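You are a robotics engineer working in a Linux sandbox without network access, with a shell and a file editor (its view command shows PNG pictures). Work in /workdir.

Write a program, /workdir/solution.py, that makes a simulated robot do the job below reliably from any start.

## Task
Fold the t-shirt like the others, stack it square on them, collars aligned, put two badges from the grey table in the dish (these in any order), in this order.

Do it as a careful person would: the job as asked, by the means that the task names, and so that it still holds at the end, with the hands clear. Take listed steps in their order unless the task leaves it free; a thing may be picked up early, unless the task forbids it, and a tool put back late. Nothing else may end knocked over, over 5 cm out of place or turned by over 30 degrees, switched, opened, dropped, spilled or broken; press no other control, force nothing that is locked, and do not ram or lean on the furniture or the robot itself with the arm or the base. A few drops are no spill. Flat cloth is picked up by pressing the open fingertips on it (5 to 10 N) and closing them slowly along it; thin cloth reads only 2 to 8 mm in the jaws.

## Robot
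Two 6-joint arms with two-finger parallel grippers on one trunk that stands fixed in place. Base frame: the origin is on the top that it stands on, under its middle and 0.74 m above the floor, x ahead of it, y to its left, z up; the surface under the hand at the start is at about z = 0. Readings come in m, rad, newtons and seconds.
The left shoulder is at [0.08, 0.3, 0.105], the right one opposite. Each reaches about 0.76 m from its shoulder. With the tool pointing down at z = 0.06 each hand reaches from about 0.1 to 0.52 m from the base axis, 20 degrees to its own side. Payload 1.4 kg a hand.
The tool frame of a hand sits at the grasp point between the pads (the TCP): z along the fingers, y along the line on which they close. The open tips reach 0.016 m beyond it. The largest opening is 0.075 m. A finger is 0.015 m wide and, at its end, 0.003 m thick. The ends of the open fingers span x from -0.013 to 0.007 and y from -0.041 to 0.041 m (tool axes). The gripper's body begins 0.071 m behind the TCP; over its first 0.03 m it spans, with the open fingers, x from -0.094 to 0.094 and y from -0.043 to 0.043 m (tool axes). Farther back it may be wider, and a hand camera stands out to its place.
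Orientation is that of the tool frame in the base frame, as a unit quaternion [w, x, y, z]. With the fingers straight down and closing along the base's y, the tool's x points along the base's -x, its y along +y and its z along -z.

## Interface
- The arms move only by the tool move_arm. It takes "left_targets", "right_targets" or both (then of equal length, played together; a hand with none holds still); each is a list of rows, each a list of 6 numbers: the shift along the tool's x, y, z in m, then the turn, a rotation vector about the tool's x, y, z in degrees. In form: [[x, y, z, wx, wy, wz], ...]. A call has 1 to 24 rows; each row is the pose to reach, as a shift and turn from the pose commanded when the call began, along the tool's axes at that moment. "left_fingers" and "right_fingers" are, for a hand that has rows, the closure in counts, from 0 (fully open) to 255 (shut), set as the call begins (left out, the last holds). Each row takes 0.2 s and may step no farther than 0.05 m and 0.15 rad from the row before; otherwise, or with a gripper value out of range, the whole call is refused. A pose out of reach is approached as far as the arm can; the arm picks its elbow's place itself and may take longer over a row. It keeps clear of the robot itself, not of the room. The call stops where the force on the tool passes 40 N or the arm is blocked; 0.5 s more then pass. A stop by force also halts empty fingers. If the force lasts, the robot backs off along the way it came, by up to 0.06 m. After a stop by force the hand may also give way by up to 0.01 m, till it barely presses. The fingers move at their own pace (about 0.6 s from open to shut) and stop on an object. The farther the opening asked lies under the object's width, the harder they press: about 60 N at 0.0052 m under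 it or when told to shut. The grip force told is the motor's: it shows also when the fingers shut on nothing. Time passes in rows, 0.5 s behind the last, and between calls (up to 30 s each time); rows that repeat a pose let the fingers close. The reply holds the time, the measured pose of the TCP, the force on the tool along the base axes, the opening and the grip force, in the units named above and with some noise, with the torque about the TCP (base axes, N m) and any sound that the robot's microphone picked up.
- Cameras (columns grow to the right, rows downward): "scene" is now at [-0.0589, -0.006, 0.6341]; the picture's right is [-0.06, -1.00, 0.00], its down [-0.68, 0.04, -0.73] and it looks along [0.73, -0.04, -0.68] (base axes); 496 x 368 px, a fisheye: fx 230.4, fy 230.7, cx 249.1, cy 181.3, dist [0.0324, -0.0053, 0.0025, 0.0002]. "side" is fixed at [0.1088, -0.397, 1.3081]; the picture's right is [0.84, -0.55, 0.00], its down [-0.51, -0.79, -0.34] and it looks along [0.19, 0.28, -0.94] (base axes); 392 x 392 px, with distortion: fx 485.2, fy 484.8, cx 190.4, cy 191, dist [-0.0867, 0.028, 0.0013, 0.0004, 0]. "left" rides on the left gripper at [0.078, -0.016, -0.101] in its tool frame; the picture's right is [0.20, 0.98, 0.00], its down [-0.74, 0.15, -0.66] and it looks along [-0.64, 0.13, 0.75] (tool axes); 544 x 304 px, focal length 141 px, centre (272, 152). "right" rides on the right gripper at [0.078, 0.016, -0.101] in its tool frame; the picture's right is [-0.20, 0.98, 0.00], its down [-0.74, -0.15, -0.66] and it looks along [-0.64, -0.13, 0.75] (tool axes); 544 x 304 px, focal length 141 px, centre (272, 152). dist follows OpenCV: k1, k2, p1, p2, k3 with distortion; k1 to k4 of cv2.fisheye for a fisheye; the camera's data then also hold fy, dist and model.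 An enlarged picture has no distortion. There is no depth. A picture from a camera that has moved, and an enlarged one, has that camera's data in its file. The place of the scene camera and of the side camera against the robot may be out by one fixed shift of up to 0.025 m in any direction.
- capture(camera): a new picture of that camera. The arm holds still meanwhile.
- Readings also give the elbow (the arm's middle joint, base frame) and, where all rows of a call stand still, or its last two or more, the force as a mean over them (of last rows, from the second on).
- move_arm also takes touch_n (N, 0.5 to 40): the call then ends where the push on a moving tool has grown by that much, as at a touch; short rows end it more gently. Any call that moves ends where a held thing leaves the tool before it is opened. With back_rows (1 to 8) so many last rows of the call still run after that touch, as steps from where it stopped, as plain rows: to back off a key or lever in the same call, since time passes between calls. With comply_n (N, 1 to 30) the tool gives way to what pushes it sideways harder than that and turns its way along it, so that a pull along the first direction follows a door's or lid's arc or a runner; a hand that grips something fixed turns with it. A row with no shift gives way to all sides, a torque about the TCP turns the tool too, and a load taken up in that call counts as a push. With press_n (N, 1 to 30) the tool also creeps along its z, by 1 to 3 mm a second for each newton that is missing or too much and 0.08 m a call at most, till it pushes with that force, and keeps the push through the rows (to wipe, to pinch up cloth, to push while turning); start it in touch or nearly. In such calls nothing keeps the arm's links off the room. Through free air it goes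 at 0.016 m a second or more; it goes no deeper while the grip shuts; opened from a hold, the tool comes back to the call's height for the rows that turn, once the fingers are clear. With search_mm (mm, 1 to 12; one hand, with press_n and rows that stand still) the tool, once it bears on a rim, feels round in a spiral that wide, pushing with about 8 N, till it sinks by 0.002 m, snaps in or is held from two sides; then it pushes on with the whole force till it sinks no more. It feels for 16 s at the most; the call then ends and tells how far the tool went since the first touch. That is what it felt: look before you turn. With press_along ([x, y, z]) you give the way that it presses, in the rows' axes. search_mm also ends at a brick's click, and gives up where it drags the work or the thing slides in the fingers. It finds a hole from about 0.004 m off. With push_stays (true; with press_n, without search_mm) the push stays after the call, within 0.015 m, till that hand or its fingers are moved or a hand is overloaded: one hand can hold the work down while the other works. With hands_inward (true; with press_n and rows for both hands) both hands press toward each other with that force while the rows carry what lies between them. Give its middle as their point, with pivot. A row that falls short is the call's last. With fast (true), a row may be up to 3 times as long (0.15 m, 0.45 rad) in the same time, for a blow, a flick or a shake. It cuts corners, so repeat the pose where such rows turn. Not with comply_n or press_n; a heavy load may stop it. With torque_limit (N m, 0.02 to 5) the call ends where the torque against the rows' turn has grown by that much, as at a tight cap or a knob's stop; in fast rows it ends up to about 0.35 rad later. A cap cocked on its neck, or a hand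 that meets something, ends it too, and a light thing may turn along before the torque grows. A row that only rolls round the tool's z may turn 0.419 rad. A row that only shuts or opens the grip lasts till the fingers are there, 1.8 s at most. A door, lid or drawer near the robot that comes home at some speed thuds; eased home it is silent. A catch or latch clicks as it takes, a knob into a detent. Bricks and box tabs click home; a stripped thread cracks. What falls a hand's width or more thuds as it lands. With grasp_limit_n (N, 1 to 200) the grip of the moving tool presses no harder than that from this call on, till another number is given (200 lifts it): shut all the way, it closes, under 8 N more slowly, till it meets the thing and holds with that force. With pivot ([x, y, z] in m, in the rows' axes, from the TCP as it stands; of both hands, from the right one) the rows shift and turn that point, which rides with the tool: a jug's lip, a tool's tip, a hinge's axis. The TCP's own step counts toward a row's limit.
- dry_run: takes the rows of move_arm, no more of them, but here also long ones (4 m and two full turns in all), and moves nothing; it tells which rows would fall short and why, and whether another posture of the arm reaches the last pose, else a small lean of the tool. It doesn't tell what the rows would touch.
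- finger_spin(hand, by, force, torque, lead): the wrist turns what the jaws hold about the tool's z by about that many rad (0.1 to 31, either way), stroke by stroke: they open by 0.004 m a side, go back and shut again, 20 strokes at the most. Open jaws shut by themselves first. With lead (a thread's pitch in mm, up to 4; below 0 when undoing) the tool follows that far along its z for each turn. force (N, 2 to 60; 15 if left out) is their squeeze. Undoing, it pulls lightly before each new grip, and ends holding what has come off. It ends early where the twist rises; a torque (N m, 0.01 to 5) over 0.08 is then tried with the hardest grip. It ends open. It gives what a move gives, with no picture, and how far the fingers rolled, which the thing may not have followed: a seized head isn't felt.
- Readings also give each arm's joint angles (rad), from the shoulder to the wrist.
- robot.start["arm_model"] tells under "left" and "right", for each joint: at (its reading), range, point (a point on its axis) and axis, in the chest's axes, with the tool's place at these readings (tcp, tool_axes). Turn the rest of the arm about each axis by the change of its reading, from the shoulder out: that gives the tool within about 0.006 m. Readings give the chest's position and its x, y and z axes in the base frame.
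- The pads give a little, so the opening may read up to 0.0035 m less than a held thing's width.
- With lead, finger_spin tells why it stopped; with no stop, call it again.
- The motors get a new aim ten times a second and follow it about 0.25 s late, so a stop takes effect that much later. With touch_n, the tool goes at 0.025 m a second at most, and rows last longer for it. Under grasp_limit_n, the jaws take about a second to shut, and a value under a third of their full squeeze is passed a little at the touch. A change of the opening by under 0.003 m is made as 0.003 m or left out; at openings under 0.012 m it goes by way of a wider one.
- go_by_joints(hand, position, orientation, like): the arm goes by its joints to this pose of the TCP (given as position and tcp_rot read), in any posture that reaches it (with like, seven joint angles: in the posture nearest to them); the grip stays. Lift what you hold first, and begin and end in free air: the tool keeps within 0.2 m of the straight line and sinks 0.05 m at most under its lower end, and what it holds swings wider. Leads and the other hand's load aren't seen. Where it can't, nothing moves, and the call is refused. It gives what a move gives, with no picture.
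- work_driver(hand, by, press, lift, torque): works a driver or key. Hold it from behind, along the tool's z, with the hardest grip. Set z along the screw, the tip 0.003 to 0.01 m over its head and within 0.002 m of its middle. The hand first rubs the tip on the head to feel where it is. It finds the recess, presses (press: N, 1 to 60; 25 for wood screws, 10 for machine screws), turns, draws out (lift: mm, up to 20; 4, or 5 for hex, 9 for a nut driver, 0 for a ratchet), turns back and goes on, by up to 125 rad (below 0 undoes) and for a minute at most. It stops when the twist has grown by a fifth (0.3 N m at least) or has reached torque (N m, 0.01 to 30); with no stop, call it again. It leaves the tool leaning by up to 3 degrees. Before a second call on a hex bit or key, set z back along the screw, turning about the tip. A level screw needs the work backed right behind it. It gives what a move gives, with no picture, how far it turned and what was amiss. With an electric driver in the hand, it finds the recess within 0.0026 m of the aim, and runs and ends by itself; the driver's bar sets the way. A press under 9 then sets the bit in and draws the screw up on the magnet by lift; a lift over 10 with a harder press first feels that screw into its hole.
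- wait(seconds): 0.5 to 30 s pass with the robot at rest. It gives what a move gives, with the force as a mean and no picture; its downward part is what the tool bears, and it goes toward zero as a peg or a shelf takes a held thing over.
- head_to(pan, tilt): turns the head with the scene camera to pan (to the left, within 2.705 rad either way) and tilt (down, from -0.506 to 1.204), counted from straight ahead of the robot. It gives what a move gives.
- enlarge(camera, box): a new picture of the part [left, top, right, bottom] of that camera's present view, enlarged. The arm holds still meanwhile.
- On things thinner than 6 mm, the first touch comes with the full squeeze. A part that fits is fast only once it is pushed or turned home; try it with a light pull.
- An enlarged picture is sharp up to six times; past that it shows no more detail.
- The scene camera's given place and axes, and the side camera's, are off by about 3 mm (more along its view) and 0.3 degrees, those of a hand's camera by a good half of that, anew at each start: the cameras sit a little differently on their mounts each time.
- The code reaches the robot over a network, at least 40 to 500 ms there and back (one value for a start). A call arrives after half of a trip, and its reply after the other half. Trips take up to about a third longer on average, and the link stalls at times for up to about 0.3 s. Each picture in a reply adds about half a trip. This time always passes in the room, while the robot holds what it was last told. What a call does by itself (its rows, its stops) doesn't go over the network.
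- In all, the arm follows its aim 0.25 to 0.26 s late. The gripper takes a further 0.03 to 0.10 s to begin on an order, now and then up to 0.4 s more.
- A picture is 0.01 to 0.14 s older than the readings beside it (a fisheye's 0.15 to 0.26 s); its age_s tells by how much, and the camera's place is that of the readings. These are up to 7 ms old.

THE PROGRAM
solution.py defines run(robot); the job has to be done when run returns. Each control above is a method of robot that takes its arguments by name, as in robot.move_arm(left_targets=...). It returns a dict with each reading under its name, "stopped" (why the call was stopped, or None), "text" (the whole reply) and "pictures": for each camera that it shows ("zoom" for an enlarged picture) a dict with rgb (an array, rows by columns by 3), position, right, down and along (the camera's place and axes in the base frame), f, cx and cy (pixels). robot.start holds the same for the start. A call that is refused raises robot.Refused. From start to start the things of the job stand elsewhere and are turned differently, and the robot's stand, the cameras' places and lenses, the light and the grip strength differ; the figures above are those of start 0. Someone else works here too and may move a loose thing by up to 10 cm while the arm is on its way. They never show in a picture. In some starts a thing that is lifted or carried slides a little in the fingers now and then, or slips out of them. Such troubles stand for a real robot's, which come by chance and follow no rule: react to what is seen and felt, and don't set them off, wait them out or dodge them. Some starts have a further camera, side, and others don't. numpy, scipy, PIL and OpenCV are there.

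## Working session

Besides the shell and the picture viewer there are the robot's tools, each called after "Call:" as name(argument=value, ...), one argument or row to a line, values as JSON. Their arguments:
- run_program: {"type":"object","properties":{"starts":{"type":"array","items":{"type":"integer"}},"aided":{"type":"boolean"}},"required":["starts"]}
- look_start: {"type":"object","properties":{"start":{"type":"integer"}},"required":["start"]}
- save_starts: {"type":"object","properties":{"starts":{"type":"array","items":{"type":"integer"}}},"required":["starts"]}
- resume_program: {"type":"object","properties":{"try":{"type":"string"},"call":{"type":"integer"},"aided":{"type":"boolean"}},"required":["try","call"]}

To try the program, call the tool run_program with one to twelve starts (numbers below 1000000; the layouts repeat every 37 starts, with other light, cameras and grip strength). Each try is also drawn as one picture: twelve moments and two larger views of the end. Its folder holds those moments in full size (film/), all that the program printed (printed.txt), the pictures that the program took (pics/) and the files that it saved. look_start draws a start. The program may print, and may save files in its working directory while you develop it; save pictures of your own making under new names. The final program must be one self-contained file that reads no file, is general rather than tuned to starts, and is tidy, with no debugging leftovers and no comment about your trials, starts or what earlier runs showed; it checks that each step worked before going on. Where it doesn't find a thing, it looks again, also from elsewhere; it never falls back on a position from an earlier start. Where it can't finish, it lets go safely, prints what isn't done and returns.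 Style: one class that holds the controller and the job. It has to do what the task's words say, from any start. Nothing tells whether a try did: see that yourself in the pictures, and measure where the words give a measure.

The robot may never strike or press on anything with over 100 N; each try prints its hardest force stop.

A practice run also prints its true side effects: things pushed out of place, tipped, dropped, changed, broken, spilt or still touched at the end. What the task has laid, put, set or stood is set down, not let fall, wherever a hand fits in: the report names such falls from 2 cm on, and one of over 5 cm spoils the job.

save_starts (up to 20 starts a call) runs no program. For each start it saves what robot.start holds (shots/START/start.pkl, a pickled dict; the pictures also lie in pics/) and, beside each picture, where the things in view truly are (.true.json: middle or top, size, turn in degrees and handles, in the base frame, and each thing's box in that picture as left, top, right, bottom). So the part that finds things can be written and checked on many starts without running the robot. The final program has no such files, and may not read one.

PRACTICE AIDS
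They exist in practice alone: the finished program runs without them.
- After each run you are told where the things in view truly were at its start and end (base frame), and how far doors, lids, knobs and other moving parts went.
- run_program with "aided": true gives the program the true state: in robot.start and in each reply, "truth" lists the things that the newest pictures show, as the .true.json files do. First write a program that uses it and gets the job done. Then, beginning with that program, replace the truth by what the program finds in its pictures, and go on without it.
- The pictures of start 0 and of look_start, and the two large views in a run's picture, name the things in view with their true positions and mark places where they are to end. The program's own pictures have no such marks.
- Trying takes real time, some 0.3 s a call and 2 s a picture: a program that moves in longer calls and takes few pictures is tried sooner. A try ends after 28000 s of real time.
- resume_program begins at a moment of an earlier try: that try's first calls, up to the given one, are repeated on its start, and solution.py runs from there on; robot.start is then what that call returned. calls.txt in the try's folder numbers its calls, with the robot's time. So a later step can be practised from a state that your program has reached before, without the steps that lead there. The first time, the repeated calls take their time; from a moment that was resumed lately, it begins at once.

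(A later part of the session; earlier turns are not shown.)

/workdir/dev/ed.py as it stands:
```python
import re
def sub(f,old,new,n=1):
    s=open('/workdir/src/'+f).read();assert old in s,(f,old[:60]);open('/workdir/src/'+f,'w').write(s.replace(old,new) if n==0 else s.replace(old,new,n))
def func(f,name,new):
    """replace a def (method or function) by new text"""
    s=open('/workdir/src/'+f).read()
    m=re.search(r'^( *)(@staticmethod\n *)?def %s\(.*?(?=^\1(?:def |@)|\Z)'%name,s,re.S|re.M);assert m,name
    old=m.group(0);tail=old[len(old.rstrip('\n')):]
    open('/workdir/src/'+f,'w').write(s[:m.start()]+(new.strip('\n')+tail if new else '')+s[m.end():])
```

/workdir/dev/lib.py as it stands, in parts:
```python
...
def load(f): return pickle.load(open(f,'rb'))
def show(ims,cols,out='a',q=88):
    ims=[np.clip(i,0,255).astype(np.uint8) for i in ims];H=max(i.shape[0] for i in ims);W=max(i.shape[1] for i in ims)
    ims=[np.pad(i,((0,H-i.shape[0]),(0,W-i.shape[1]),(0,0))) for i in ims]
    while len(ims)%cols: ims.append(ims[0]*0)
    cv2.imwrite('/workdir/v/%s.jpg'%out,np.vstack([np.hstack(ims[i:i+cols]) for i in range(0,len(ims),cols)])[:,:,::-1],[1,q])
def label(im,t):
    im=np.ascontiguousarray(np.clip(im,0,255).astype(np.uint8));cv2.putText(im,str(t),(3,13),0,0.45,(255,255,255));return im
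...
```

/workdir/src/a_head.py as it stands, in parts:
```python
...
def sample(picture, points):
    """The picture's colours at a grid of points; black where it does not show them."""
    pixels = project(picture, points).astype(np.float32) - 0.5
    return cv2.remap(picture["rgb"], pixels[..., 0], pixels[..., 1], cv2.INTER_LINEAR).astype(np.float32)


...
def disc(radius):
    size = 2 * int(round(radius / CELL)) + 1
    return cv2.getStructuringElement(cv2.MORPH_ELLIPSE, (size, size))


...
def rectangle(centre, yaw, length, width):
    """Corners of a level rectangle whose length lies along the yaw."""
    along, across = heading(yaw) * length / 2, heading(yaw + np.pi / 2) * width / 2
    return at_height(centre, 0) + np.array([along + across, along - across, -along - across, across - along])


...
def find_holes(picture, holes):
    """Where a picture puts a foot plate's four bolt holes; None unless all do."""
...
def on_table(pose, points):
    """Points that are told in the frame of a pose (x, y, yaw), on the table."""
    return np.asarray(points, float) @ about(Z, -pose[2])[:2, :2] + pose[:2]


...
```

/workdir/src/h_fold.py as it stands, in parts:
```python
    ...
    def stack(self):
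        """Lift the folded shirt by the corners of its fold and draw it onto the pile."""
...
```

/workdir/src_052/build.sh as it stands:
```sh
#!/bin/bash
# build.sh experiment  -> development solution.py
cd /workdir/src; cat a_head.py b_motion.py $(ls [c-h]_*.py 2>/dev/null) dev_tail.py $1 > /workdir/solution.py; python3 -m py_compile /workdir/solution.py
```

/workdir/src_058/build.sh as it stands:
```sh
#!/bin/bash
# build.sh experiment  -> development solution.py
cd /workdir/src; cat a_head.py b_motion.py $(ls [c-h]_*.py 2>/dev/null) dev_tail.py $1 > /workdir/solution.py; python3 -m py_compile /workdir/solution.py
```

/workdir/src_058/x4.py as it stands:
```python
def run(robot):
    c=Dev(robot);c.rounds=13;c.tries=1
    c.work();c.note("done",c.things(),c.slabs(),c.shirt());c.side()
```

```bash
cd /workdir; cat src/c_vision.py src/d_things.py; for s in 16 32; do head -14 runs/061_start$s/log.txt | cut -c1-220; ls runs/061_start$s | grep jpg | head -20 | tr '\n' ' '; done
```

```text
    def calibrate_head(self):
        """Find the head camera's shift from the bolt holes in the arms' foot plates."""
        sights = []
        for side in SIDE.values():
            holes = PLATE_HOLES * [1, side, 1]
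            picture = self.keep('calhead', self.close_up(rectangle(holes.mean(0), 0, 0.14, 0.14)))
            seen = find_holes(picture, holes)
            if seen is not None:
                sights.append((picture, seen.mean(0), holes.mean(0)))

        def misfit(shift):
            errors = [project(picture, holes - shift) - project(picture, seen) for picture, seen, holes in sights]
            return np.concatenate([*errors, 100 * shift])

        self.camera_shift = self.camera_shift + optimize.least_squares(misfit, np.zeros(3)).x

    def calibrate_arms(self):
        """Find the offsets of the arms' joints from where the hands' cameras see the bolt holes."""
        self.arm_errors = dict.fromkeys(HANDS, (np.zeros(6), np.zeros(3)))
        sights = {hand: [] for hand in HANDS}
        for radius, azimuth, z, pitch, lean, roll in PLATE_VIEWS:
            self.travel({hand: self.aimed(hand, self.polar(hand, radius, side * azimuth, z), pitch, side * lean, side * roll)
                         for hand, side in SIDE.items()})
            self.call("wait", seconds=0.6)
            for hand, side in SIDE.items():
                holes = PLATE_HOLES * [1, side, 1]
                picture = self.keep('cal' + hand, self.hand_view(hand, rectangle(holes.mean(0), 0, 0.19, 0.19)))
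                seen = find_holes(picture, holes)
                if seen is not None:
                    sights[hand].append((self.pose(hand), picture["position"], seen, holes))

        def misfit(offsets, hand):
            self.arm_errors[hand] = offsets.copy(), home_shift(offsets)
            errors = [offsets / JOINT_DOUBT]
            for pose, camera, seen, holes in sights[hand]:
                point, rotation = self.as_true(hand, pose)
                moved = point + (np.vstack([camera, seen]) - pose[0]) @ pose[1] @ rotation.T
                error = (seen_on_table(moved[0], moved[1:]) - holes)[:, :2]
                errors += [error.mean(0) / 0.002, np.ravel(error - error.mean(0)) / 0.0004]
            return np.concatenate(errors)

        for hand in HANDS:
            fit = optimize.least_squares(misfit, np.zeros(6), args=[hand])
            self.arm_errors[hand] = fit.x, home_shift(fit.x)
            self.note('arm', hand, len(sights[hand]), fit.x, fit.cost)

    def find_table(self, pictures):
        """The table's far edge and its two ends, from pictures in which the arms hide different parts."""
        maps = [sample(picture, level(0)) for picture in pictures]
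        masks = colours(pictures[0], level(0))
        ignored = morph(masks["cloth"] | masks["blue"], cv2.MORPH_DILATE, 0.02)
        rows, span = np.nonzero(MAP_X > 0.44)[0][::-1], np.abs(MAP_Y) < 0.35
        strength = edge_strength(maps[0][rows][:, span], ignored[rows][:, span])
        first = np.argmax(strength > min(0.07, 0.6 * strength.max()))
        self.table_far = MAP_X[rows[first + np.argmax(strength[first:first + 8])]]
        span = (MAP_X > -0.04) & (MAP_X < self.table_far)
        strength = np.mean([edge_strength(rgb[span].swapaxes(0, 1), ignored[span].T) for rgb in maps], axis=0)
        strength = np.sqrt(strength * (np.abs(MAP_Y) > 0.32))
        apart = int(TABLE_LENGTH / CELL)
        near = ndimage.maximum_filter1d(strength, 15)
        left = np.argmax(near[:-apart] + near[apart:] + 0.3 * (strength[:-apart] + strength[apart:]))
        self.table_left, self.table_right = MAP_Y[left], MAP_Y[left + apart]

    def find_pile(self, masks, camera, near=None):
        """The pile's (x, y, yaw), with the yaw pointing from the collar to the fold."""
        cloth = solid(masks["cloth"], 0.004) & (GRID[..., 0] < self.table_far + 0.08)
        depth = cv2.distanceTransform(cloth.astype(np.uint8), cv2.DIST_L2, 5) * CELL
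        if near is not None:
            depth[np.linalg.norm(GRID - near[:2], axis=-1) > 0.15] = 0
        seeds = []
        while depth.max() > 0.05 and len(seeds) < 16:
            peak = GRID[np.unravel_index(np.argmax(depth), depth.shape)]
            seeds += seeds_at(camera, peak, PILE)
            depth[np.linalg.norm(GRID - peak, axis=-1) < 0.1] = 0
        if not seeds:
            raise RuntimeError("the pile was not found")
        pose = fit_box(cloth, camera, PILE, seeds)[0]
        top = seen_on_table(camera, rectangle(pose, pose[2], 0.9 * PILE[0], 0.9 * PILE[1]) + PILE[2] * Z)
        marks = masks["print"] & filled(top)
        towards_fold = GRID[marks].mean(0) - top.mean(0)[:2] if marks.any() else np.zeros(2)
        fits = [fit_box(cloth, camera, PILE, [pose + [0, 0, quarter * np.pi / 2]]) for quarter in range(4)]
        return max(fits, key=lambda fit: fit[1] + 10 * towards_fold @ heading(fit[0][2])[:2])

    def on_top(self, camera, height):
        """Map mask of where things of this height may show on the right hand's part of the table."""
        far, right, _ = seen_on_table(camera, np.array([self.table_far - 0.008, self.table_right + 0.008, height]))
        return (GRID[..., 0] < far) & (GRID[..., 1] < 0.25) & (GRID[..., 1] > right)

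    def find_dish(self, blue, camera):
        """The dish's pose, or None."""
        shapes = [filled(GRID[blob]) for blob in blobs(morph(blue & self.on_top(camera, DISH[2]), cv2.MORPH_CLOSE, 0.01))]
        fits = [fit_box(shape, camera, DISH, seeds_at(camera, GRID[shape].mean(0), DISH))
                for shape in shapes if 0.5 < area(shape) / (DISH[0] * DISH[1]) < 3.5]
        pose, quality = max(fits, key=lambda fit: fit[1], default=(None, 0))
        return pose if quality > 0.6 and pose[0] < self.table_far and pose[1] > self.table_right else None

    def survey(self):
        """Calibrate, find the table and the pile, and choose the planning frame."""
        self.call("head_to", pan=0.0, tilt=HEAD_TILT)
        self.mirror = 1
        self.park(FRONT, FRONT)
        self.scene()
        self.calibrate_head()
        pictures = [self.keep('survey', self.scene())]
        for stance in ((ACROSS, FRONT), (FRONT, ACROSS)):
            self.park(*stance)
            pictures.append(self.keep('survey', self.scene()))
        self.find_table(pictures)
        masks = united([colours(picture, level(0)) for picture in pictures])
        pile, quality = self.find_pile(masks, pictures[0]["position"])
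        self.note('survey', self.camera_shift, self.table_far, self.table_left, self.table_right, pile, quality)
        if pile[1] < 0:
            self.mirror = -self.mirror
            self.table_left, self.table_right = -self.table_right, -self.table_left
        self.pile = pile * [1, self.mirror, self.mirror]
        self.middle = max(float(np.clip(self.pile[1] - 0.38, -0.05, -0.02)), self.table_right + 0.41)
        self.calibrate_arms()
        self.look_at_pile(anew=True)

    def look_at_pile(self, anew=False):
        """Measure the pile near where it is thought to be."""
        views = []
        for left in [BEHIND if self.pile[1] > 0.38 else FRONT] + [ACROSS] * int(self.pile[1] > 0.33):
            self.park(left if left != BEHIND or self.table_left > 0.67 else FRONT)
            picture = self.keep('pile', self.close_up(rectangle(self.pile, 0, 0.42, 0.42) + 0.04 * Z))
            views.append(colours(picture, level(0 if self.pile_by_print is None else PILE[2] + PACKAGE_HEIGHT)))
        masks, camera = united(views), picture["position"]
        if anew:
            pose, quality = self.find_pile(masks, camera, self.pile)
        elif self.pile_by_print is not None:
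            pose, quality = compose(print_pose(masks, filled(rectangle(self.pile, 0, 0.36, 0.36))), self.pile_by_print), 1.0
        else:
            size = (*PILE[:2], PILE[2] + PACKAGE_HEIGHT * self.stacked)
            shifts = [np.r_[reach * heading(angle)[:2], 0] for reach in (0.03, 0.08) for angle in np.arange(5) * 1.26]
            pose, quality = fit_box(solid(masks["cloth"], 0.004), camera, size, [self.pile + shift for shift in shifts])
        self.note('pile seen', pose, quality, self.slabs())
        if quality < 0.3:
            raise RuntimeError("the pile was not seen clearly")
        self.pile = np.array([*pose[:2], wrap(pose[2])])
        return self.pile

    # ---------------------------------------------------------------- the dish and the badges

    def look_at_things(self):
        """Poses of the dish and of the badges on the table, and where a badge shows in the dish, or None."""
        badges, blue, inside = [], *np.zeros((2, *GRID.shape[:2]), bool)
        region = rectangle([0.29, self.table_right / 2 + 0.11], 0, 0.66, 0.26 - self.table_right)
        for right in (ASIDE, FRONT, ACROSS, BEHIND):
            self.park(FRONT, right)
            picture = self.keep('things', self.close_up(region))
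            masks, camera = colours(picture, level(0)), picture["position"]
            blue |= masks["blue"]
            dish = self.find_dish(blue, camera)
            if dish is None:
                continue
            self.dish_yaw = dish[2] = self.dish_yaw + wrap(2 * (dish[2] - self.dish_yaw)) / 2
            within = box_shadow(camera, dish, DISH, -0.004)
            if np.any(masks["red"] & within):
                inside |= self.look_at_red(dish) & within
            for speck in blobs(morph(masks["red"] & self.on_top(camera, BADGE[2]) & ~within, cv2.MORPH_CLOSE, 0.012)):
                spot = GRID[speck].mean(0)
                if area(speck) > 0.0001 and all(distance(spot, badge) > 0.035 for badge in badges):
                    parts = blobs(self.look_at_red(spot) & ~within & morph(speck, cv2.MORPH_DILATE, 0.03))
                    badges += [pose for pose in (fit_badge(GRID[part], camera) for part in parts[:1])
                               if pose is not None and pose[0] < self.table_far and pose[1] > self.table_right]
            marked = area(inside) / (BADGE[0] * BADGE[1])
            placed = int(marked > 0.3) + int(marked > 1.45)
            self.note('things', dish, [b.round(3).tolist() for b in badges], marked, self.things())
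            if len(badges) + placed >= 2:
                return dish, badges, GRID[inside].mean(0) if placed else None
        raise RuntimeError("the dish and the two badges were not all found")

    def look_at_red(self, spot):
        """Map mask of the badges round a spot, from a close picture."""
        picture = self.keep('red', self.close_up(rectangle(spot, 0, 0.2, 0.2)))
        return ndimage.binary_fill_holes(morph(colours(picture, level(0))["red"], cv2.MORPH_CLOSE, 0.006))

    def offset_by_hand(self, thing, size):
        """How far from a pose the right hand's camera shows the dish or a badge; None if it is no longer there."""
        self.settle(["right"])
        picture = self.keep('hand', self.hand_view("right"), thing=thing, size=size)
        mask, camera = colours(picture, level(0))["blue" if size == DISH else "red"], picture["position"]
        mask = morph(mask, cv2.MORPH_OPEN, 0.002)
        if area(mask & box_shadow(camera, thing, size)) < 0.1 * size[0] * size[1]:
            return None
        near = box_shadow(camera, thing, size, 0.035)
        parts = [part for part in blobs(mask) if area(part & near) > 0.7 * area(part) > 0.0001]
        if parts:
            shape = filled(GRID[np.any(parts, axis=0) if size == DISH else parts[0]])
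            pose, quality = fit_box(shape, camera, size, [thing, np.r_[GRID[shape].mean(0), thing[2]]])
            self.note('by hand', relative(thing, pose), quality)
            if quality > 0.65 and abs(wrap(2 * (pose[2] - thing[2]))) < 0.7:
                return at_height(pose - thing, 0)
        return np.zeros(3)

    def plan_carry(self, thing, goals, holds, others):
        """The right hand's poses to take a thing and to set it down at one of the goals, and its opening.

        A hold is (x, y, closing direction, opening, cost) in the thing's own frame. The fingers keep off the
        other things' (pose, size).
        """
        choices = []
        for goal, (*hold, opening, cost) in itertools.product(goals, holds):
            grips = [compose(place, np.array(hold)) for place in (thing, goal)]
            fingers = on_table(grips[0], [[opening / 2 + 0.004, 0], [-opening / 2 - 0.004, 0]])
            room = min([box_distance(pose, size, fingers).min() for pose, size in others], default=1.0)
            for turn, tilt in itertools.product((0, np.pi), np.arange(-5, 6) * 0.125):
                poses = [(at_height(grip, TIPS), about(Z, grip[2] + turn - np.pi / 2) @ about(Y, tilt) @ DOWN)
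                         for grip in grips]
                (first, first_margin), (last, last_margin) = (self.joints("right", *pose) for pose in poses)
                raised = min(self.joints("right", point + 0.04 * Z, rotation)[1] for point, rotation in poses)
                twist = wrap(goal[2] - thing[2]) - (last[0] - first[0]) - (first[5] - last[5])
                if (min(first_margin, last_margin, raised) > 0.08 and abs(twist) < 2
                        and all(self.off_base("right", *pose) for pose in poses)):
                    strain = abs(tilt) + 0.05 * (abs(first[5]) + abs(last[5]))
                    choices.append((cost + strain + 100 * max(0.018 - room, 0), *poses, opening))
        for _, take, put, opening in sorted(choices, key=lambda choice: choice[0])[:12]:
            if self.feasible({"right": self.route("right", take) + self.low_way(take, put, 0.04) + [put]}):
                return take, put, opening
        raise RuntimeError("the hand cannot reach the thing and its place")

    def low_way(self, take, put, lift):
        """Poses round the right arm's base that keep a carried thing level, a little above the table."""
        ends = [np.r_[distance(point, self.base("right")), self.azimuth("right", point), point[2] + lift]
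                for point, _ in (take, put)]
        rolls = [self.joints("right", *pose)[0] @ [1, 0, 0, 0, 0, -1] for pose in (take, put)]
        turn = Rotation.from_matrix(put[1] @ take[1].T).as_rotvec()[2]
        turn += 2 * np.pi * np.round((rolls[1] - rolls[0] - turn) / (2 * np.pi))
        return [(self.polar("right", *ends[0] + (ends[1] - ends[0]) * share), about(Z, turn * share) @ take[1])
                for share in np.linspace(0, 1, 5)]

    def carry(self, thing, size, take, put, opening, dish=None):
        """Take the dish or a badge and set it down, in the dish if that is given; whether all went well."""
        least, most, rise, lift, play = (0.0003, 0.015, 0.006, 0.028, 0.025) if size == DISH else (0.025, 0.066, -0.003, 0.04, 0.01)
        self.travel({"right": self.shifted("right", 0.05 * Z, take)}, opening=opening, height=0.1)
        offset = self.offset_by_hand(thing, size)
        done = offset is not None and self.lower("right", self.shifted("right", offset + rise * Z, take))
        if done:
            self.stay(["right"], 1, opening=0.0)
            self.note('took', self.info('right'))
            done = least < self.gap("right") < most
        if done:
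            rise = self.position("right")[2] - TIPS
            way = self.low_way(take, put, rise + lift)
            try:
                self.move({"right": way}, speed=0.15)
                offset = np.zeros(3) if dish is None else self.offset_by_hand(dish, DISH)
                done = offset is not None and self.lower("right", self.shifted("right", offset + (rise + 0.006 * (dish is not None)) * Z, put))
                if not done:
                    self.move({"right": way[::-1]}, speed=0.15)
            except RuntimeError as error:
                self.note(error)
                done = False
            if not done and self.gap("right") > least:
                self.lower("right", self.shifted("right", (TIPS + rise - self.position("right")[2]) * Z))
            self.note('put', done, self.info('right'))
        self.stay(["right"], 1, opening=min(self.gap("right") + play, FULL_OPENING))
        self.move({"right": [self.shifted("right", 0.07 * Z)]}, speed=0.15)
        return done

    def carry_dish(self, dish, goal, badges):
        if self.dish_home is None:
            self.dish_home = dish
        holds = [(*(DISH[side % 2] / 2 - 0.005) * heading(side * np.pi / 2)[:2], side * np.pi / 2, 0.04, 0.15 * (1 - side % 2))
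                 for side in range(4)]
        if self.carry(dish, DISH, *self.plan_carry(dish, [goal], holds, [(badge, BADGE) for badge in badges])):
            self.dish_yaw = goal[2]

    def carry_badge(self, badge, goals, dish, badges, into=None):
        holds = [(0, 0, np.pi / 2, FULL_OPENING, 0.0), (0, 0, 0.0, FULL_OPENING, 0.6)]
        holds += [(along, 0, np.pi / 2, 0.054, 0.2 + 10 * abs(along)) for along in (0, 0.012, -0.012)]
        others = [(dish, DISH)] + [(other, BADGE) for other in badges if other is not badge]
        self.carry(badge, BADGE, *self.plan_carry(badge, goals, holds, others), into)

    def set_aside(self, badge, dish, badges, berth):
        """Move a badge to a free place, off the dish's berth too; False if it lies at the best one already."""
        others = [(other, 0.065) for other in badges if other is not badge]
        spot = self.free_place(badge, BADGE, others + [(dish, 0.09), (berth, 0.09)])
        if distance(spot, badge) < 0.025:
            return False
        self.carry_badge(badge, [np.r_[spot, yaw] for yaw in (0, np.pi)], dish, badges)
        return True

    def free_place(self, thing, size, others):
        """The nearest spot beside the work area where a thing is clear of the others' (place, radius)."""
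        spots = GRID[::3, ::3].reshape(-1, 2)
        x, y = spots.T
        radius = np.linalg.norm(spots - self.base("right")[:2], axis=1)
        free = (radius > 0.21) & (radius < 0.45) & (x > 0.0) & (x < self.table_far - 0.05)
        free &= y > self.table_right + 0.035 + 0.05 * size[0]
        for place, reach in others:
            free &= np.linalg.norm(spots - place[:2], axis=1) > reach + size[0] / 2
        intrusion = np.maximum(y + size[0] / 2 + 0.01 - (self.middle - WORK_WIDTH / 2), 0)
        return spots[np.argmin(np.where(free, np.linalg.norm(spots - thing[:2], axis=1) + 10 * intrusion, np.inf))]

    def in_the_way(self, thing, size):
        corners = rectangle(thing, thing[2], *size[:2])
        return corners[:, 1].max() > self.middle - WORK_WIDTH / 2 + 0.02 and corners[:, 0].max() > 0.11

    def clear_table(self):
        """Set the dish and the badges aside where they are in the shirt's way."""
        for _ in range(9):
            dish, badges, _ = self.look_at_things()
            berth = self.free_place(np.array([0.2, dish[1]]), DISH, [])
            crowded = self.in_the_way(dish, DISH) and distance(dish, berth) > 0.03
            movers = [badge for badge in badges
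                      if (distance(badge, berth) < 0.11 if crowded else self.in_the_way(badge, BADGE))]
            if not any(self.set_aside(badge, dish, badges, berth if crowded else dish) for badge in movers):
                if not crowded:
                    return
                self.carry_dish(dish, np.r_[berth, dish[2] - wrap(4 * dish[2]) / 4], badges)
        raise RuntimeError("the table could not be cleared")

    def return_dish(self):
        """Put the dish back where it stood."""
        for _ in range(6):
            dish, badges, _ = self.look_at_things()
            home = self.dish_home
            if home is None or distance(dish, home) < 0.02 and abs(wrap(dish[2] - home[2])) < 0.2:
                self.dish_home = None
                return
            if not any(self.set_aside(badge, dish, badges, home) for badge in badges if distance(badge, home) < 0.1):
                self.carry_dish(dish, home, badges)
        raise RuntimeError("the dish did not get back to its place")

    def put_badges(self):
        """Set the badges in the dish, side by side."""
        for _ in range(8):
            dish, badges, taken = self.look_at_things()
            if not badges:
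                return
            spot = on_table(dish, [-0.026 if taken is not None and in_frame(dish, taken)[0] > 0 else 0.026, 0])
            goals = [np.r_[spot, dish[2] + yaw] for yaw in (np.pi / 2, -np.pi / 2)]
            self.carry_badge(badges[0], goals, dish, badges, into=dish)
        raise RuntimeError("the badges did not get into the dish")
[   12|   13| 12] survey [0.011, 0.028, -0.095] 0.526 0.708 -0.486 [0.294, 0.448, 5.511] 0.25
[   38|   45| 40] arm left 4 [-0.006, -0.004, 0.003, 0.038, 0.021, -0.011] 2.865
[   38|   45| 40] arm right 4 [-0.008, -0.014, 0.003, 0.025, 0.023, 0.047] 6.569
[   49|   57| 45] pile seen [0.29, 0.477, 5.003] 0.6 []
[   58|   67| 49] pile seen [0.306, 0.42, -1.276] 0.625 []
[   61|   73| 53] things [0.322, -0.067, -0.015] [] 0.0 [('b', 0.209, -0.146, 0.008, 3.0), ('b', 0.419, 0.035, 0.008, 2.93)]
[   65|   79| 57] things [0.322, -0.067, -0.015] [] 0.0 [('d', 0.34, -0.113, 0.015, -1.59), ('b', 0.209, -0.146, 0.008, 3.0), ('b', 0.419, 0.035, 0.008, 2.93)]
[   69|   85| 61] things [0.322, -0.067, -0.015] [] 0.0 [('d', 0.34, -0.113, 0.015, -1.59), ('b', 0.209, -0.146, 0.008, 3.0), ('b', 0.419, 0.035, 0.008, 2.93)]
[   75|   92| 65] things [0.322, -0.067, -0.014] [] 0.0 [('b', 0.209, -0.146, 0.008, 3.0), ('b', 0.419, 0.035, 0.008, 2.93)]
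[   75|   92| 65] FAIL clear_table the dish and the two badges were not all found
[   84|  102| 74] things [0.322, -0.067, -0.013] [] 0.0 [('b', 0.209, -0.146, 0.008, 3.0), ('b', 0.419, 0.035, 0.008, 2.93)]
[   88|  108| 78] things [0.322, -0.067, -0.013] [] 0.0 [('d', 0.34, -0.113, 0.015, -1.59), ('b', 0.209, -0.146, 0.008, 3.0), ('b', 0.419, 0.035, 0.008, 2.93)]
[   93|  114| 82] things [0.322, -0.067, -0.013] [] 0.0 [('d', 0.34, -0.113, 0.015, -1.59), ('b', 0.209, -0.146, 0.008, 3.0), ('b', 0.419, 0.035, 0.008, 2.93)]
[   98|  121| 86] things [0.322, -0.067, -0.013] [] 0.0 [('b', 0.209, -0.146, 0.008, 3.0), ('b', 0.419, 0.035, 0.008, 2.93)]
k01_calhead.jpg k02_calhead.jpg k03_survey.jpg k04_survey.jpg k05_survey.jpg k06_calleft.jpg k07_calright.jpg k08_calleft.jpg k09_calright.jpg k100_red.jpg k101_red.jpg k102_things.jpg k103_red.jpg k104_red.jpg k105_things.jpg k106_red.jpg k107_red.jpg k108_things.jpg k109_red.jpg k10_calleft.jpg [   11|   14| 12] survey [0.029, 0.028, -0.09] 0.524 0.71 -0.484 [0.338, 0.384, 1.152] 0.675
[   35|   43| 40] arm left 4 [0.001, 0.003, -0.013, 0.05, -0.004, -0.04] 4.966
[   35|   43| 40] arm right 4 [-0.0, -0.006, -0.003, -0.01, 0.002, 0.0] 3.023
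[   46|   53| 45] pile seen [0.34, 0.385, 1.139] 0.725 []
[   55|   62| 49] pile seen [0.34, 0.384, 1.144] 0.725 []
[   58|   68| 53] things [0.215, -0.216, 1.028] [[0.102, 0.012, 2.932]] 0.0 [('d', 0.249, -0.271, 0.015, -0.51), ('b', 0.105, -0.022, 0.008, 2.95), ('b', 0.526, -0.247, 0.008, 0.42)]
[   62|   72| 56] things [0.215, -0.216, 1.029] [[0.102, 0.012, 2.932]] 0.0 [('d', 0.249, -0.271, 0.015, -0.51), ('b', 0.105, -0.022, 0.008, 2.95), ('b', 0.526, -0.247, 0.008, 0.42)]
[   65|   75| 58] things [0.215, -0.216, 1.055] [[0.102, 0.012, 2.932]] 0.0 [('d', 0.249, -0.271, 0.015, -0.51), ('b', 0.105, -0.022, 0.008, 2.95), ('b', 0.526, -0.247, 0.008, 0.42)]
[   70|   81| 61] things [0.215, -0.216, 1.03] [[0.102, 0.012, 2.932]] 0.0 [('d', 0.249, -0.271, 0.015, -0.51), ('b', 0.105, -0.022, 0.008, 2.95), ('b', 0.526, -0.247, 0.008, 0.42)]
[   70|   81| 61] FAIL clear_table the dish and the two badges were not all found
[   78|   91| 70] things [0.216, -0.215, 0.991] [[0.102, 0.012, 2.932]] 0.0 [('d', 0.249, -0.271, 0.015, -0.51), ('b', 0.105, -0.022, 0.008, 2.95), ('b', 0.526, -0.247, 0.008, 0.42)]
[   82|   95| 73] things [0.215, -0.216, 1.029] [[0.102, 0.012, 2.932]] 0.0 [('d', 0.249, -0.271, 0.015, -0.51), ('b', 0.105, -0.022, 0.008, 2.95), ('b', 0.526, -0.247, 0.008, 0.42)]
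[   85|   98| 75] things [0.215, -0.216, 1.055] [[0.102, 0.012, 2.932]] 0.0 [('d', 0.249, -0.271, 0.015, -0.51), ('b', 0.105, -0.022, 0.008, 2.95), ('b', 0.526, -0.247, 0.008, 0.42)]
[   90|  104| 78] things [0.216, -0.215, 0.991] [[0.102, 0.012, 2.932]] 0.0 [('d', 0.249, -0.271, 0.015, -0.51), ('b', 0.105, -0.022, 0.008, 2.95), ('b', 0.526, -0.247, 0.008, 0.42)]
k01_calhead.jpg k02_calhead.jpg k03_survey.jpg k04_survey.jpg k05_survey.jpg k06_calleft.jpg k07_calright.jpg k08_calleft.jpg k09_calright.jpg k10_calleft.jpg k11_calright.jpg k12_calleft.jpg k13_calright.jpg k14_pile.jpg k15_pile.jpg k16_pile.jpg k17_pile.jpg k18_things.jpg k19_red.jpg k20_red.jpg 
```

```bash
cd /workdir; sed -n '/^def find_holes/,$p' src/a_head.py; sed -n '1,/def gap/p' src/b_motion.py; cd dev; python3 m.py a 4 400 ../runs/061_start{16,32,15,17}/k0[12]_calhead.jpg; grep -h survey ../runs/061_start*/log.txt | cut -c1-120
```

```text
def find_holes(picture, holes):
    """Where a picture puts a foot plate's four bolt holes; None unless all do."""
    steps = np.arange(-0.1, 0.1, 0.001)
    points = holes.mean(0) + steps[:, None, None] * X + steps[:, None] * Y
    shade = cv2.GaussianBlur(np.log(sample(picture, points).mean(-1) + 5), (0, 0), 0.7)
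    labels, count = ndimage.label(cv2.morphologyEx(shade, cv2.MORPH_TOPHAT, disc(0.012)) > 0.2)
    spots = np.array([points[labels == label].mean(0) for label in range(1, count + 1) if 12 < np.sum(labels == label) < 90])
    for spot in spots:
        away = np.linalg.norm(spots[:, None] - (holes - holes[0] + spot), axis=-1)
        if away.min(0).max() < 0.011:
            return spots[away.argmin(0)]
    return None


def edge_strength(rgb, ignored):
    """For each row of a strip of the map, how strongly a straight edge runs across most of it."""
    smooth = np.log(cv2.blur(rgb, (9, 3)) + 10)
    steps = np.where(ignored[2:-2, :, None], np.nan, smooth[4:] - smooth[:-4])
    steps[:, 0] = 0
    tint = steps[..., 2] - steps[..., 0]
    return np.pad(np.abs(np.nanmedian(steps.mean(-1), axis=1)) + 3 * np.abs(np.nanmedian(tint, axis=1)), 2)


def seeds_at(camera, spot, size):
    """First guesses at the pose of a box whose middle shows at this spot of the map."""
    middle = camera[:2] + (spot - camera[:2]) * (1 - size[2] / 2 / camera[2])
    return [np.r_[middle, yaw] for yaw in np.arange(4) * np.pi / 4]


def in_frame(pose, points):
    """Points of the table, told in the frame of a pose (x, y, yaw)."""
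    return (np.asarray(points)[..., :2] - pose[:2]) @ about(Z, pose[2])[:2, :2]


def on_table(pose, points):
    """Points that are told in the frame of a pose (x, y, yaw), on the table."""
    return np.asarray(points, float) @ about(Z, -pose[2])[:2, :2] + pose[:2]


def box_distance(pose, size, points):
    """How far points lie outside a box at a pose (x, y, yaw), seen from above; negative within it."""
    beside = np.abs(in_frame(pose, points)) - np.divide(size[:2], 2)
    return np.linalg.norm(np.maximum(beside, 0), axis=-1) + np.minimum(beside.max(-1), 0)


def shirt_shape(pose):
    """Map mask of a flat shirt."""
    mask = np.zeros(GRID.shape[:2], np.uint8)
    return cv2.fillPoly(mask, [np.round(cells(on_table(pose, SHIRT))).astype(np.int32)], 1) > 0


def fold_line(along):
    """How far from the shirt's middle its sides are folded: less toward the hem, which is to lie hidden."""
    return np.interp(along, [0.0, 0.3], [0.072, 0.086])


def centre_line(mask, far):
    """Pose (hem's middle, yaw to the collar) of a shirt whose collar lies far, from its sides and its collar.

    The more of the collar hangs over the table's far edge, the more the sides count.
    """
    points = GRID[mask]
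    hem = np.percentile(points[:, 0], 2)
    lower, upper = (points[np.argsort(np.abs(points[:, 0] - hem - along))[:5000]].mean(0) for along in (0.07, 0.17))
    hidden = np.clip((hem + 0.41 - far) / 0.04, 0.1, 1.0)
    doubt = 60 * (hidden * (MAP_Y - upper[1] - 2.3 * (upper[1] - lower[1]))) ** 2
    tops = ndimage.gaussian_filter1d(np.where(mask, GRID[..., 0], 0).max(0), 1.5)
    half = round(HALF_SHIRT[-1, 1] / CELL)
    ends = (np.roll(tops, half) + np.roll(tops, -half)) / 2
    column = np.argmax(ends - 0.5 * ndimage.uniform_filter1d(tops, half) - (tops < tops.max() - 0.05) - doubt)
    collar = np.array([ends[column] if ends[column] < far - 0.005 else max(ends[column], hem + 0.405), MAP_Y[column]])
    yaw = bearing(collar - (lower + upper) / 2)
    return np.r_[collar - HALF_SHIRT[-1, 0] * heading(yaw)[:2], yaw]


def find_hem(mask, held):
    """Pose (middle, yaw into the cloth) and length of a straight edge like the hem; None if none shows.

    The edge along which the cloth was just held is passed over.
    """
    hull = cv2.convexHull(np.float32(GRID[mask]))
    least, hem = 0.27, None
    for tolerance in 0.008, 0.014, 0.022:
        corners = cv2.approxPolyDP(hull, tolerance, True)[:, 0].astype(float)
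        for start, end in zip(corners, np.roll(corners, -1, 0)):
            length = distance(start, end)
            flaw = max(3 * (length - 2 * HALF_SHIRT[0, 1]), 1.5 * (2 * HALF_SHIRT[0, 1] - length)) + (length < 0.19)
            pose = np.r_[(start + end) / 2, bearing(end - start) + np.pi / 2]
            if flaw < least and not (held and all(abs(in_frame(pose, spot)[0]) < 0.06 for spot in held)):
                depth, across = np.moveaxis(in_frame(pose, GRID), -1, 0)
                beyond = np.abs(across) - length / 2
                flaw += np.mean(~mask[(depth > 0.008) & (depth < 0.025) & (beyond < -0.02)])
                flaw += 2 * np.mean(~mask[(depth > 0.02) & (depth < 0.22) & (beyond < -0.025)])
                flaw += np.mean(mask[(depth > 0) & (depth < 0.12) & (beyond > 0.02) & (beyond < 0.06)])
                if flaw < least:
                    least, hem = flaw, (pose, length)
    return hem


def print_pose(masks, within):
    """Pose of the shirt's print: the middle of its letters, and the yaw from these to its stripes."""
    stripes, letters = (morph(morph(masks[name] & within, cv2.MORPH_CLOSE, 0.006), cv2.MORPH_OPEN, 0.004)
                        for name in ("stripes", "letters"))
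    if area(stripes) < 0.0006 or area(letters) < 0.001:
        raise RuntimeError("the shirt's print does not show")
    middle = GRID[letters].mean(0)
    return np.r_[middle, bearing(GRID[stripes].mean(0) - middle)]


def relative(pose, other):
    """Another pose, told in the frame of a pose."""
    return np.r_[in_frame(pose, other), wrap(other[2] - pose[2])]


def corner_near(points, spot, outward, radius=0.08):
    """Of the points round a spot, or else of the nearest, the one that lies farthest in a direction."""
    away = np.linalg.norm(points - spot[:2], axis=1)
    near = points[away < max(radius, away.min() + 0.02)]
    return near[np.argmax(near @ outward[:2])]


def hold_at(points, corner):
    """Where to pinch a corner of cloth: (x, y, direction in which the fingers close)."""
    spot = points[np.linalg.norm(points - corner, axis=1) < 0.036].mean(0)
    return np.r_[spot, bearing(corner - spot) + np.pi / 2]

class ShirtJob:
    """Controller and job. A step that fails raises RuntimeError, and is then tried afresh."""

    def __init__(self, robot):
        self.robot = robot
        self.state = dict(robot.start)
        self.mirror = 1
        self.camera_shift = np.zeros(3)
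        self.arm_errors = dict.fromkeys(HANDS, (np.zeros(6), np.zeros(3)))    # offsets of the joints, and their home shift
        self.overview = None
        self.table_far = self.table_left = self.table_right = None
        self.middle = 0.0           # y of the line along which the shirt is laid out
        self.pile = None            # (x, y, yaw) of the pile as last seen
        self.pile_home = None       # where the pile lay before it was moved
        self.push_height = 0.0285   # of the TCP when the fingertips clear the table and meet the pile's lowest shirt
        self.dish_home = None       # where the dish stood before it was moved
        self.dish_yaw = 0.0         # followed from look to look, as the dish's two ends are alike
        self.cloth_middle = None    # of the shirt as last seen
        self.stacked = False
        self.pile_by_print = None   # the pile's pose, told from the print of the shirt that was stacked on it

    # ---------------------------------------------------------------- readings and kinematics

    def call(self, control, **arguments):
        try:
            reply = getattr(self.robot, control)(**arguments)
        except self.robot.Refused as refusal:
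            raise RuntimeError(f"{control} was refused: {refusal}") from refusal
        self.state.update(reply)
        return reply

    def real(self, hand):
        return hand if self.mirror > 0 else OTHER[hand]

    def flip(self):
        return np.diag([1.0, self.mirror, 1.0])

    def reading(self, hand):
        """A hand's pose as the motors tell it."""
        point, (w, x, y, z) = (self.state[self.real(hand) + name] for name in ("_position", "_tcp_rot"))
        return self.flip() @ point, self.flip() @ Rotation.from_quat([x, y, z, w]).as_matrix() @ self.flip()

    def as_true(self, hand, pose):
        offsets, shift = self.arm_errors[hand]
        point, rotation = displaced(pose[0] - self.base(hand), pose[1], offsets)
        return point + self.base(hand) + shift, rotation

    def as_read(self, hand, pose):
        offsets, shift = self.arm_errors[hand]
        point, rotation = displaced(pose[0] - self.base(hand) - shift, pose[1], -offsets)
        return point + self.base(hand), rotation

    def pose(self, hand):
        return self.as_true(hand, self.reading(hand))

    def position(self, hand):
        return self.pose(hand)[0]

    def rotation(self, hand):
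        return self.pose(hand)[1]

    def gap(self, hand):
[   10|   14| 12] survey [-0.005, -0.002, -0.017] 0.598 0.784 -0.41 [0.38, 0.424, -0.441] 0.9
[   12|   13| 12] survey [0.011, 0.028, -0.095] 0.526 0.708 -0.486 [0.294, 0.448, 5.511] 0.25
[   13|   16| 12] survey [-0.006, -0.007, -0.012] 0.546 0.786 -0.408 [0.299, 0.597, 0.62] 0.775
[   12|   15| 12] survey [-0.006, -0.006, -0.012] 0.548 0.536 -0.658 [0.334, 0.222, 5.966] 1.0
[    9|   13| 12] survey [-0.006, -0.0, -0.011] 0.546 0.73 -0.464 [0.333, 0.503, -0.121] 0.875
[    9|   14| 12] survey [0.007, -0.001, -0.013] 0.596 0.788 -0.406 [0.339, 0.582, 0.439] 0.925
[   10|   15| 12] survey [0.011, 0.001, -0.015] 0.594 0.788 -0.406 [0.341, 0.484, -0.115] 0.85
[   11|   13| 12] survey [0.008, -0.01, -0.016] 0.544 0.834 -0.36 [0.354, 0.611, -0.495] 0.95
[   11|   13| 12] survey [0.012, -0.004, -0.016] 0.546 0.74 -0.454 [0.335, 0.397, 0.467] 0.975
[   11|   14| 12] survey [0.029, 0.028, -0.09] 0.524 0.71 -0.484 [0.338, 0.384, 1.152] 0.675
[   10|   13| 12] survey [0.016, -0.006, -0.021] 0.592 0.49 -0.704 [0.307, 0.248, 0.465] 0.95
[   11|   16| 12] survey [-0.004, 0.001, -0.013] 0.544 0.84 -0.354 [0.296, 0.467, 0.205] 0.9
```

View /workdir/v/a.jpg

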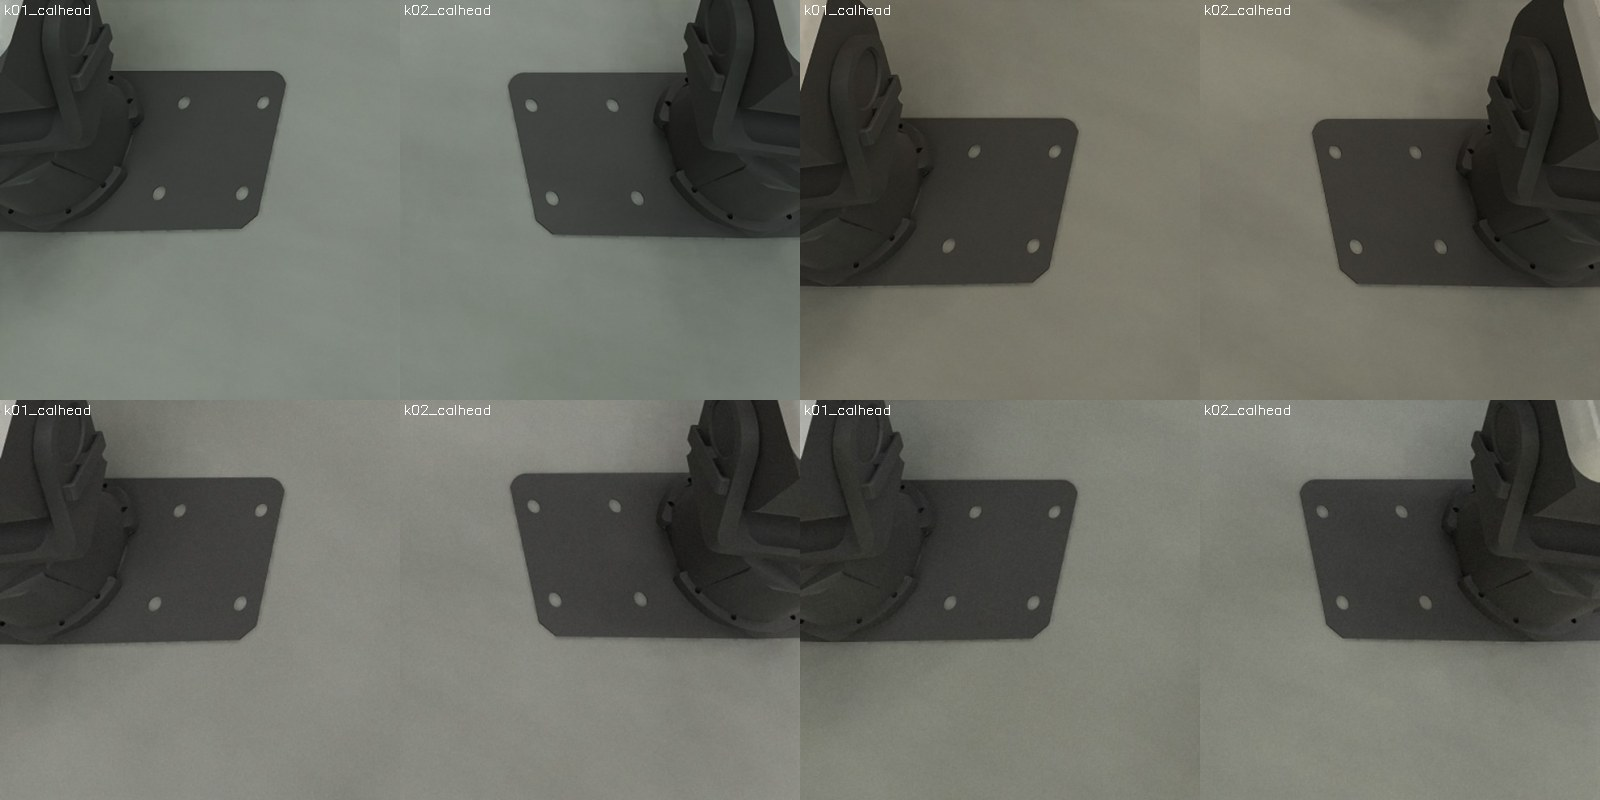

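```bash
cd /workdir/dev; cat lib.py | head -30; cat > t1.py <<'E'
from lib import *
from scipy import ndimage
ims=[]
for s in (16,32,15):
  for k,side in ((1,1),(2,-1)):
    pic=load('../runs/061_start%d/k0%d_calhead.pkl'%(s,k))[0]
    holes=S.PLATE_HOLES*[1,side,1]
    seen=S.find_holes(pic,holes)
    print(s,k,None if seen is None else (seen-holes)[:,:2].round(3).tolist())
    steps = np.arange(-0.1, 0.1, 0.001)
    points = holes.mean(0) + steps[:, None, None] * S.X + steps[:, None] * S.Y
    shade = cv2.GaussianBlur(np.log(S.sample(pic, points).mean(-1) + 5), (0, 0), 0.7)
    m=cv2.morphologyEx(shade, cv2.MORPH_TOPHAT, S.disc(0.012)) > 0.2
    im=S.sample(pic,points)*1.5;im[m]=[255,0,0]
    ims.append(cv2.resize(im,None,fx=2,fy=2,interpolation=0))
show(ims,3,'a')
E
python3 t1.py
```

```text
import sys,pickle,glob,os,numpy as np,cv2,importlib.util
sp=importlib.util.spec_from_file_location('sol','/workdir/solution.py');S=importlib.util.module_from_spec(sp);sp.loader.exec_module(S)
def load(f): return pickle.load(open(f,'rb'))
def show(ims,cols,out='a',q=88):
    ims=[np.clip(i,0,255).astype(np.uint8) for i in ims];H=max(i.shape[0] for i in ims);W=max(i.shape[1] for i in ims)
    ims=[np.pad(i,((0,H-i.shape[0]),(0,W-i.shape[1]),(0,0))) for i in ims]
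    while len(ims)%cols: ims.append(ims[0]*0)
    cv2.imwrite('/workdir/v/%s.jpg'%out,np.vstack([np.hstack(ims[i:i+cols]) for i in range(0,len(ims),cols)])[:,:,::-1],[1,q])
def label(im,t):
    im=np.ascontiguousarray(np.clip(im,0,255).astype(np.uint8));cv2.putText(im,str(t),(3,13),0,0.45,(255,255,255));return im
def job(state,mem=None):
    class R: start=state;Refused=KeyError
    c=S.ShirtJob(R);c.note=lambda *a:None;c.keep=lambda t,p,**k:p
    if mem: c.__dict__.update(mem)
    return c
16 1 [[0.011, 0.009], [0.011, 0.01], [0.012, 0.009], [0.012, 0.009]]
16 2 [[0.012, -0.072], [0.003, -0.075], [0.008, -0.068], [0.011, -0.077]]
32 1 [[-0.011, 0.006], [-0.011, 0.007], [-0.01, 0.006], [-0.011, 0.007]]
32 2 [[-0.013, -0.071], [-0.018, -0.07], [-0.014, -0.064], [-0.014, -0.076]]
15 1 [[0.007, 0.008], [0.007, 0.009], [0.008, 0.008], [0.008, 0.009]]
15 2 [[0.009, -0.004], [0.009, -0.005], [0.01, -0.004], [0.01, -0.005]]
```

View /workdir/v/a.jpg

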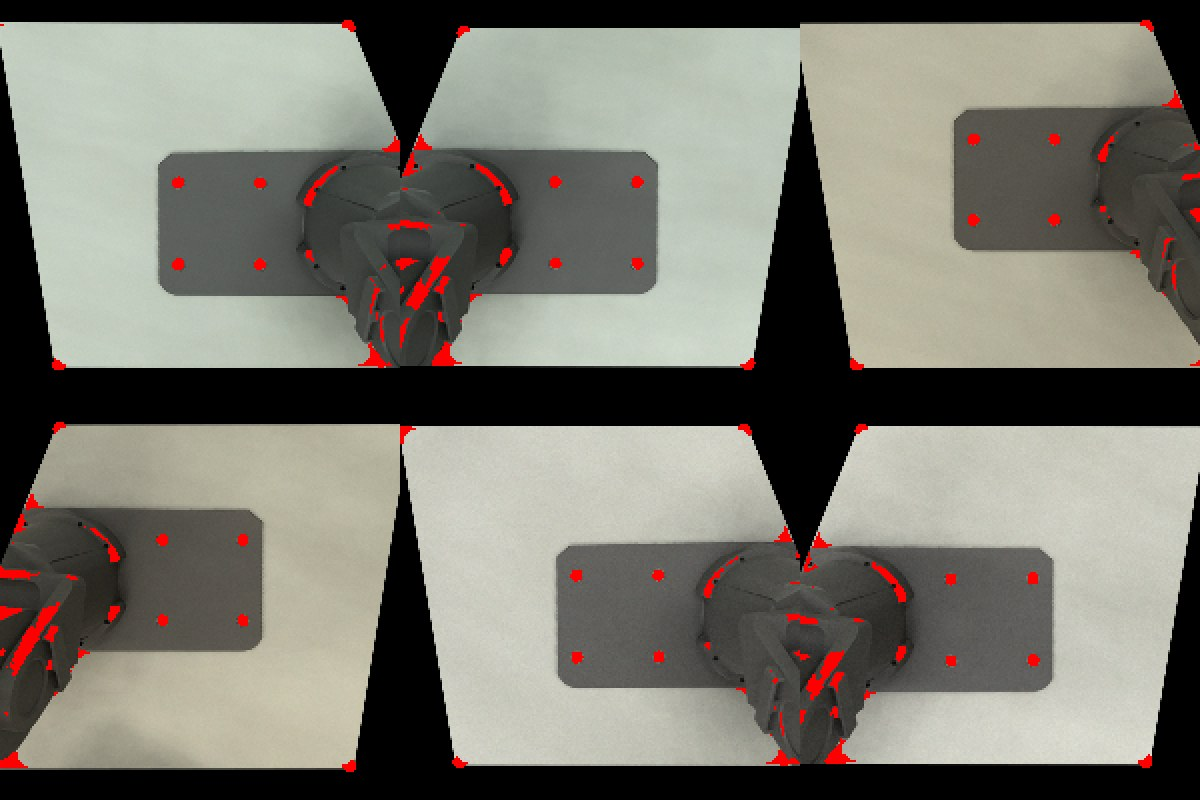

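```bash
cd /workdir/dev; python3 - <<'E'
from ed import *
func('a_head.py','find_holes','''def find_holes(picture, holes):
    """Where a picture puts a foot plate's four bolt holes; None unless all show."""
    steps = np.arange(-0.1, 0.1, 0.001)
    points = holes.mean(0) + steps[:, None, None] * X + steps[:, None] * Y
    shade = cv2.GaussianBlur(np.log(sample(picture, points).mean(-1) + 5), (0, 0), 0.7)
    labels, count = ndimage.label(cv2.morphologyEx(shade, cv2.MORPH_TOPHAT, disc(0.012)) > 0.2)
    spots = [points[labels == label] for label in range(1, count + 1)]
    spots = np.array([spot.mean(0) for spot in spots if len(spot) > 12 and np.ptp(spot, axis=0).max() < 0.011])
    least, found = 0.018, None
    for spot in spots:
        away = np.linalg.norm(spots[:, None] - (holes - holes[0] + spot), axis=-1)
        square = spots[away.argmin(0)]
        flaw = away.min(0).max() + 3 * np.linalg.norm([1, -1, -1, 1] @ square)
        if flaw < least:
            least, found = flaw, square
    return found
''')
E
cd ..; src/build.sh x4.py; cd dev; cat > t1.py <<'E'
from lib import *
R=[]
for f in sorted(glob.glob('../runs/0[56]*/k*_cal*.pkl')):
    pic,st,mem,_=load(f)
    if 'head' in f: side=1 if 'k01' in f else -1
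    elif 'left' in f: side=1
    elif 'right' in f: side=-1
    else: continue
    holes=S.PLATE_HOLES*[1,side,1]
    seen=S.find_holes(pic,holes)
    if seen is None: print('none',f);continue
    e=seen-holes
    R.append((np.linalg.norm(e-e[0],axis=1).max(),np.linalg.norm([1,-1,-1,1]@seen),np.linalg.norm(e.mean(0)),'head' in f))
R=np.array(R);print(len(R))
for h in 0,1: print(np.percentile(R[R[:,3]==h,:3],[50,90,99,100],axis=0).round(4))
E
python3 t1.py
```

```text
none ../runs/059_start4/k13_calright.pkl
211
[[0.002  0.0003 0.0148]
 [0.0039 0.0006 0.0323]
 [0.0066 0.0008 0.051 ]
 [0.0067 0.0009 0.054 ]]
[[0.001  0.0002 0.0105]
 [0.0015 0.0004 0.0166]
 [0.002  0.0004 0.0194]
 [0.0022 0.0004 0.0195]]
```

```bash
cd /workdir/dev; python3 - <<'E'
from ed import *
sub('a_head.py','least, found = 0.018, None','least, found = 0.013, None')
E
ls ../runs/061_start15/film ../runs/061_start*/k*side.jpg; cat > sv.py <<'E'
# sv.py out run starts: top view of the final stack from the side camera, with the true outline of the pile
from lib import *
out,run=sys.argv[1:3];ims=[]
for s in sys.argv[3:]:
    fs=glob.glob('/workdir/runs/%s_start%s/k*side.pkl'%(run,s))
    if not fs: continue
    pic,st,mem,_=load(fs[-1]);m=mem['mirror']
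    T=sorted([t for t in st['truth'] if t['name']=='folded yellow t-shirt'],key=lambda t:t['centre'][2])
    t=T[-1];pose=np.array([t['centre'][0],m*t['centre'][1],m*np.radians(t['yaw']-90)])
    g=np.stack(np.meshgrid(np.arange(0.17,-0.17,-0.001),np.arange(0.15,-0.15,-0.001),indexing='ij'),-1)
    P=np.dstack([S.on_table(pose,g),np.full(g.shape[:2],0.07)])
    pic=dict(pic);pic['position']=pic['position']+mem['camera_shift']*[1,m,1]
    r=P-pic['position'];x,y,z=(r@pic[a] for a in('right','down','along'))
    px=cv2.projectPoints(np.stack([x,y,z],-1).reshape(-1,1,3),np.zeros(3),np.zeros(3),np.array([[pic['f'],0,pic['cx']],[0,pic.get('fy',pic['f']),pic['cy']],[0,0,1]]),np.array(pic.get('dist',[0]*5),float))[0].reshape(*x.shape,2).astype(np.float32)-0.5
    im=cv2.remap(pic['rgb'],px[...,0],px[...,1],cv2.INTER_CUBIC)
    cv2.rectangle(im,(150-94,170-114),(150+94,170+114),(255,0,0))
    ims.append(label(im,s))
show(ims,5,out)
E
python3 sv.py a 061 15 17 19 23 24 28 30 31 33 35
```

```text
../runs/061_start15/k93_side.jpg
../runs/061_start16/k126_side.jpg
../runs/061_start17/k91_side.jpg
../runs/061_start19/k114_side.jpg
../runs/061_start23/k86_side.jpg
../runs/061_start24/k79_side.jpg
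../runs/061_start28/k105_side.jpg
../runs/061_start30/k107_side.jpg
../runs/061_start31/k74_side.jpg
../runs/061_start32/k90_side.jpg
../runs/061_start33/k67_side.jpg
../runs/061_start35/k91_side.jpg

../runs/061_start15/film:
00_0s.png
01_10s.png
02_51s.png
03_73s.png
04_101s.png
05_133s.png
06_191s.png
07_241s.png
08_302s.png
09_377s.png
10_528s.png
11_597s.png
```

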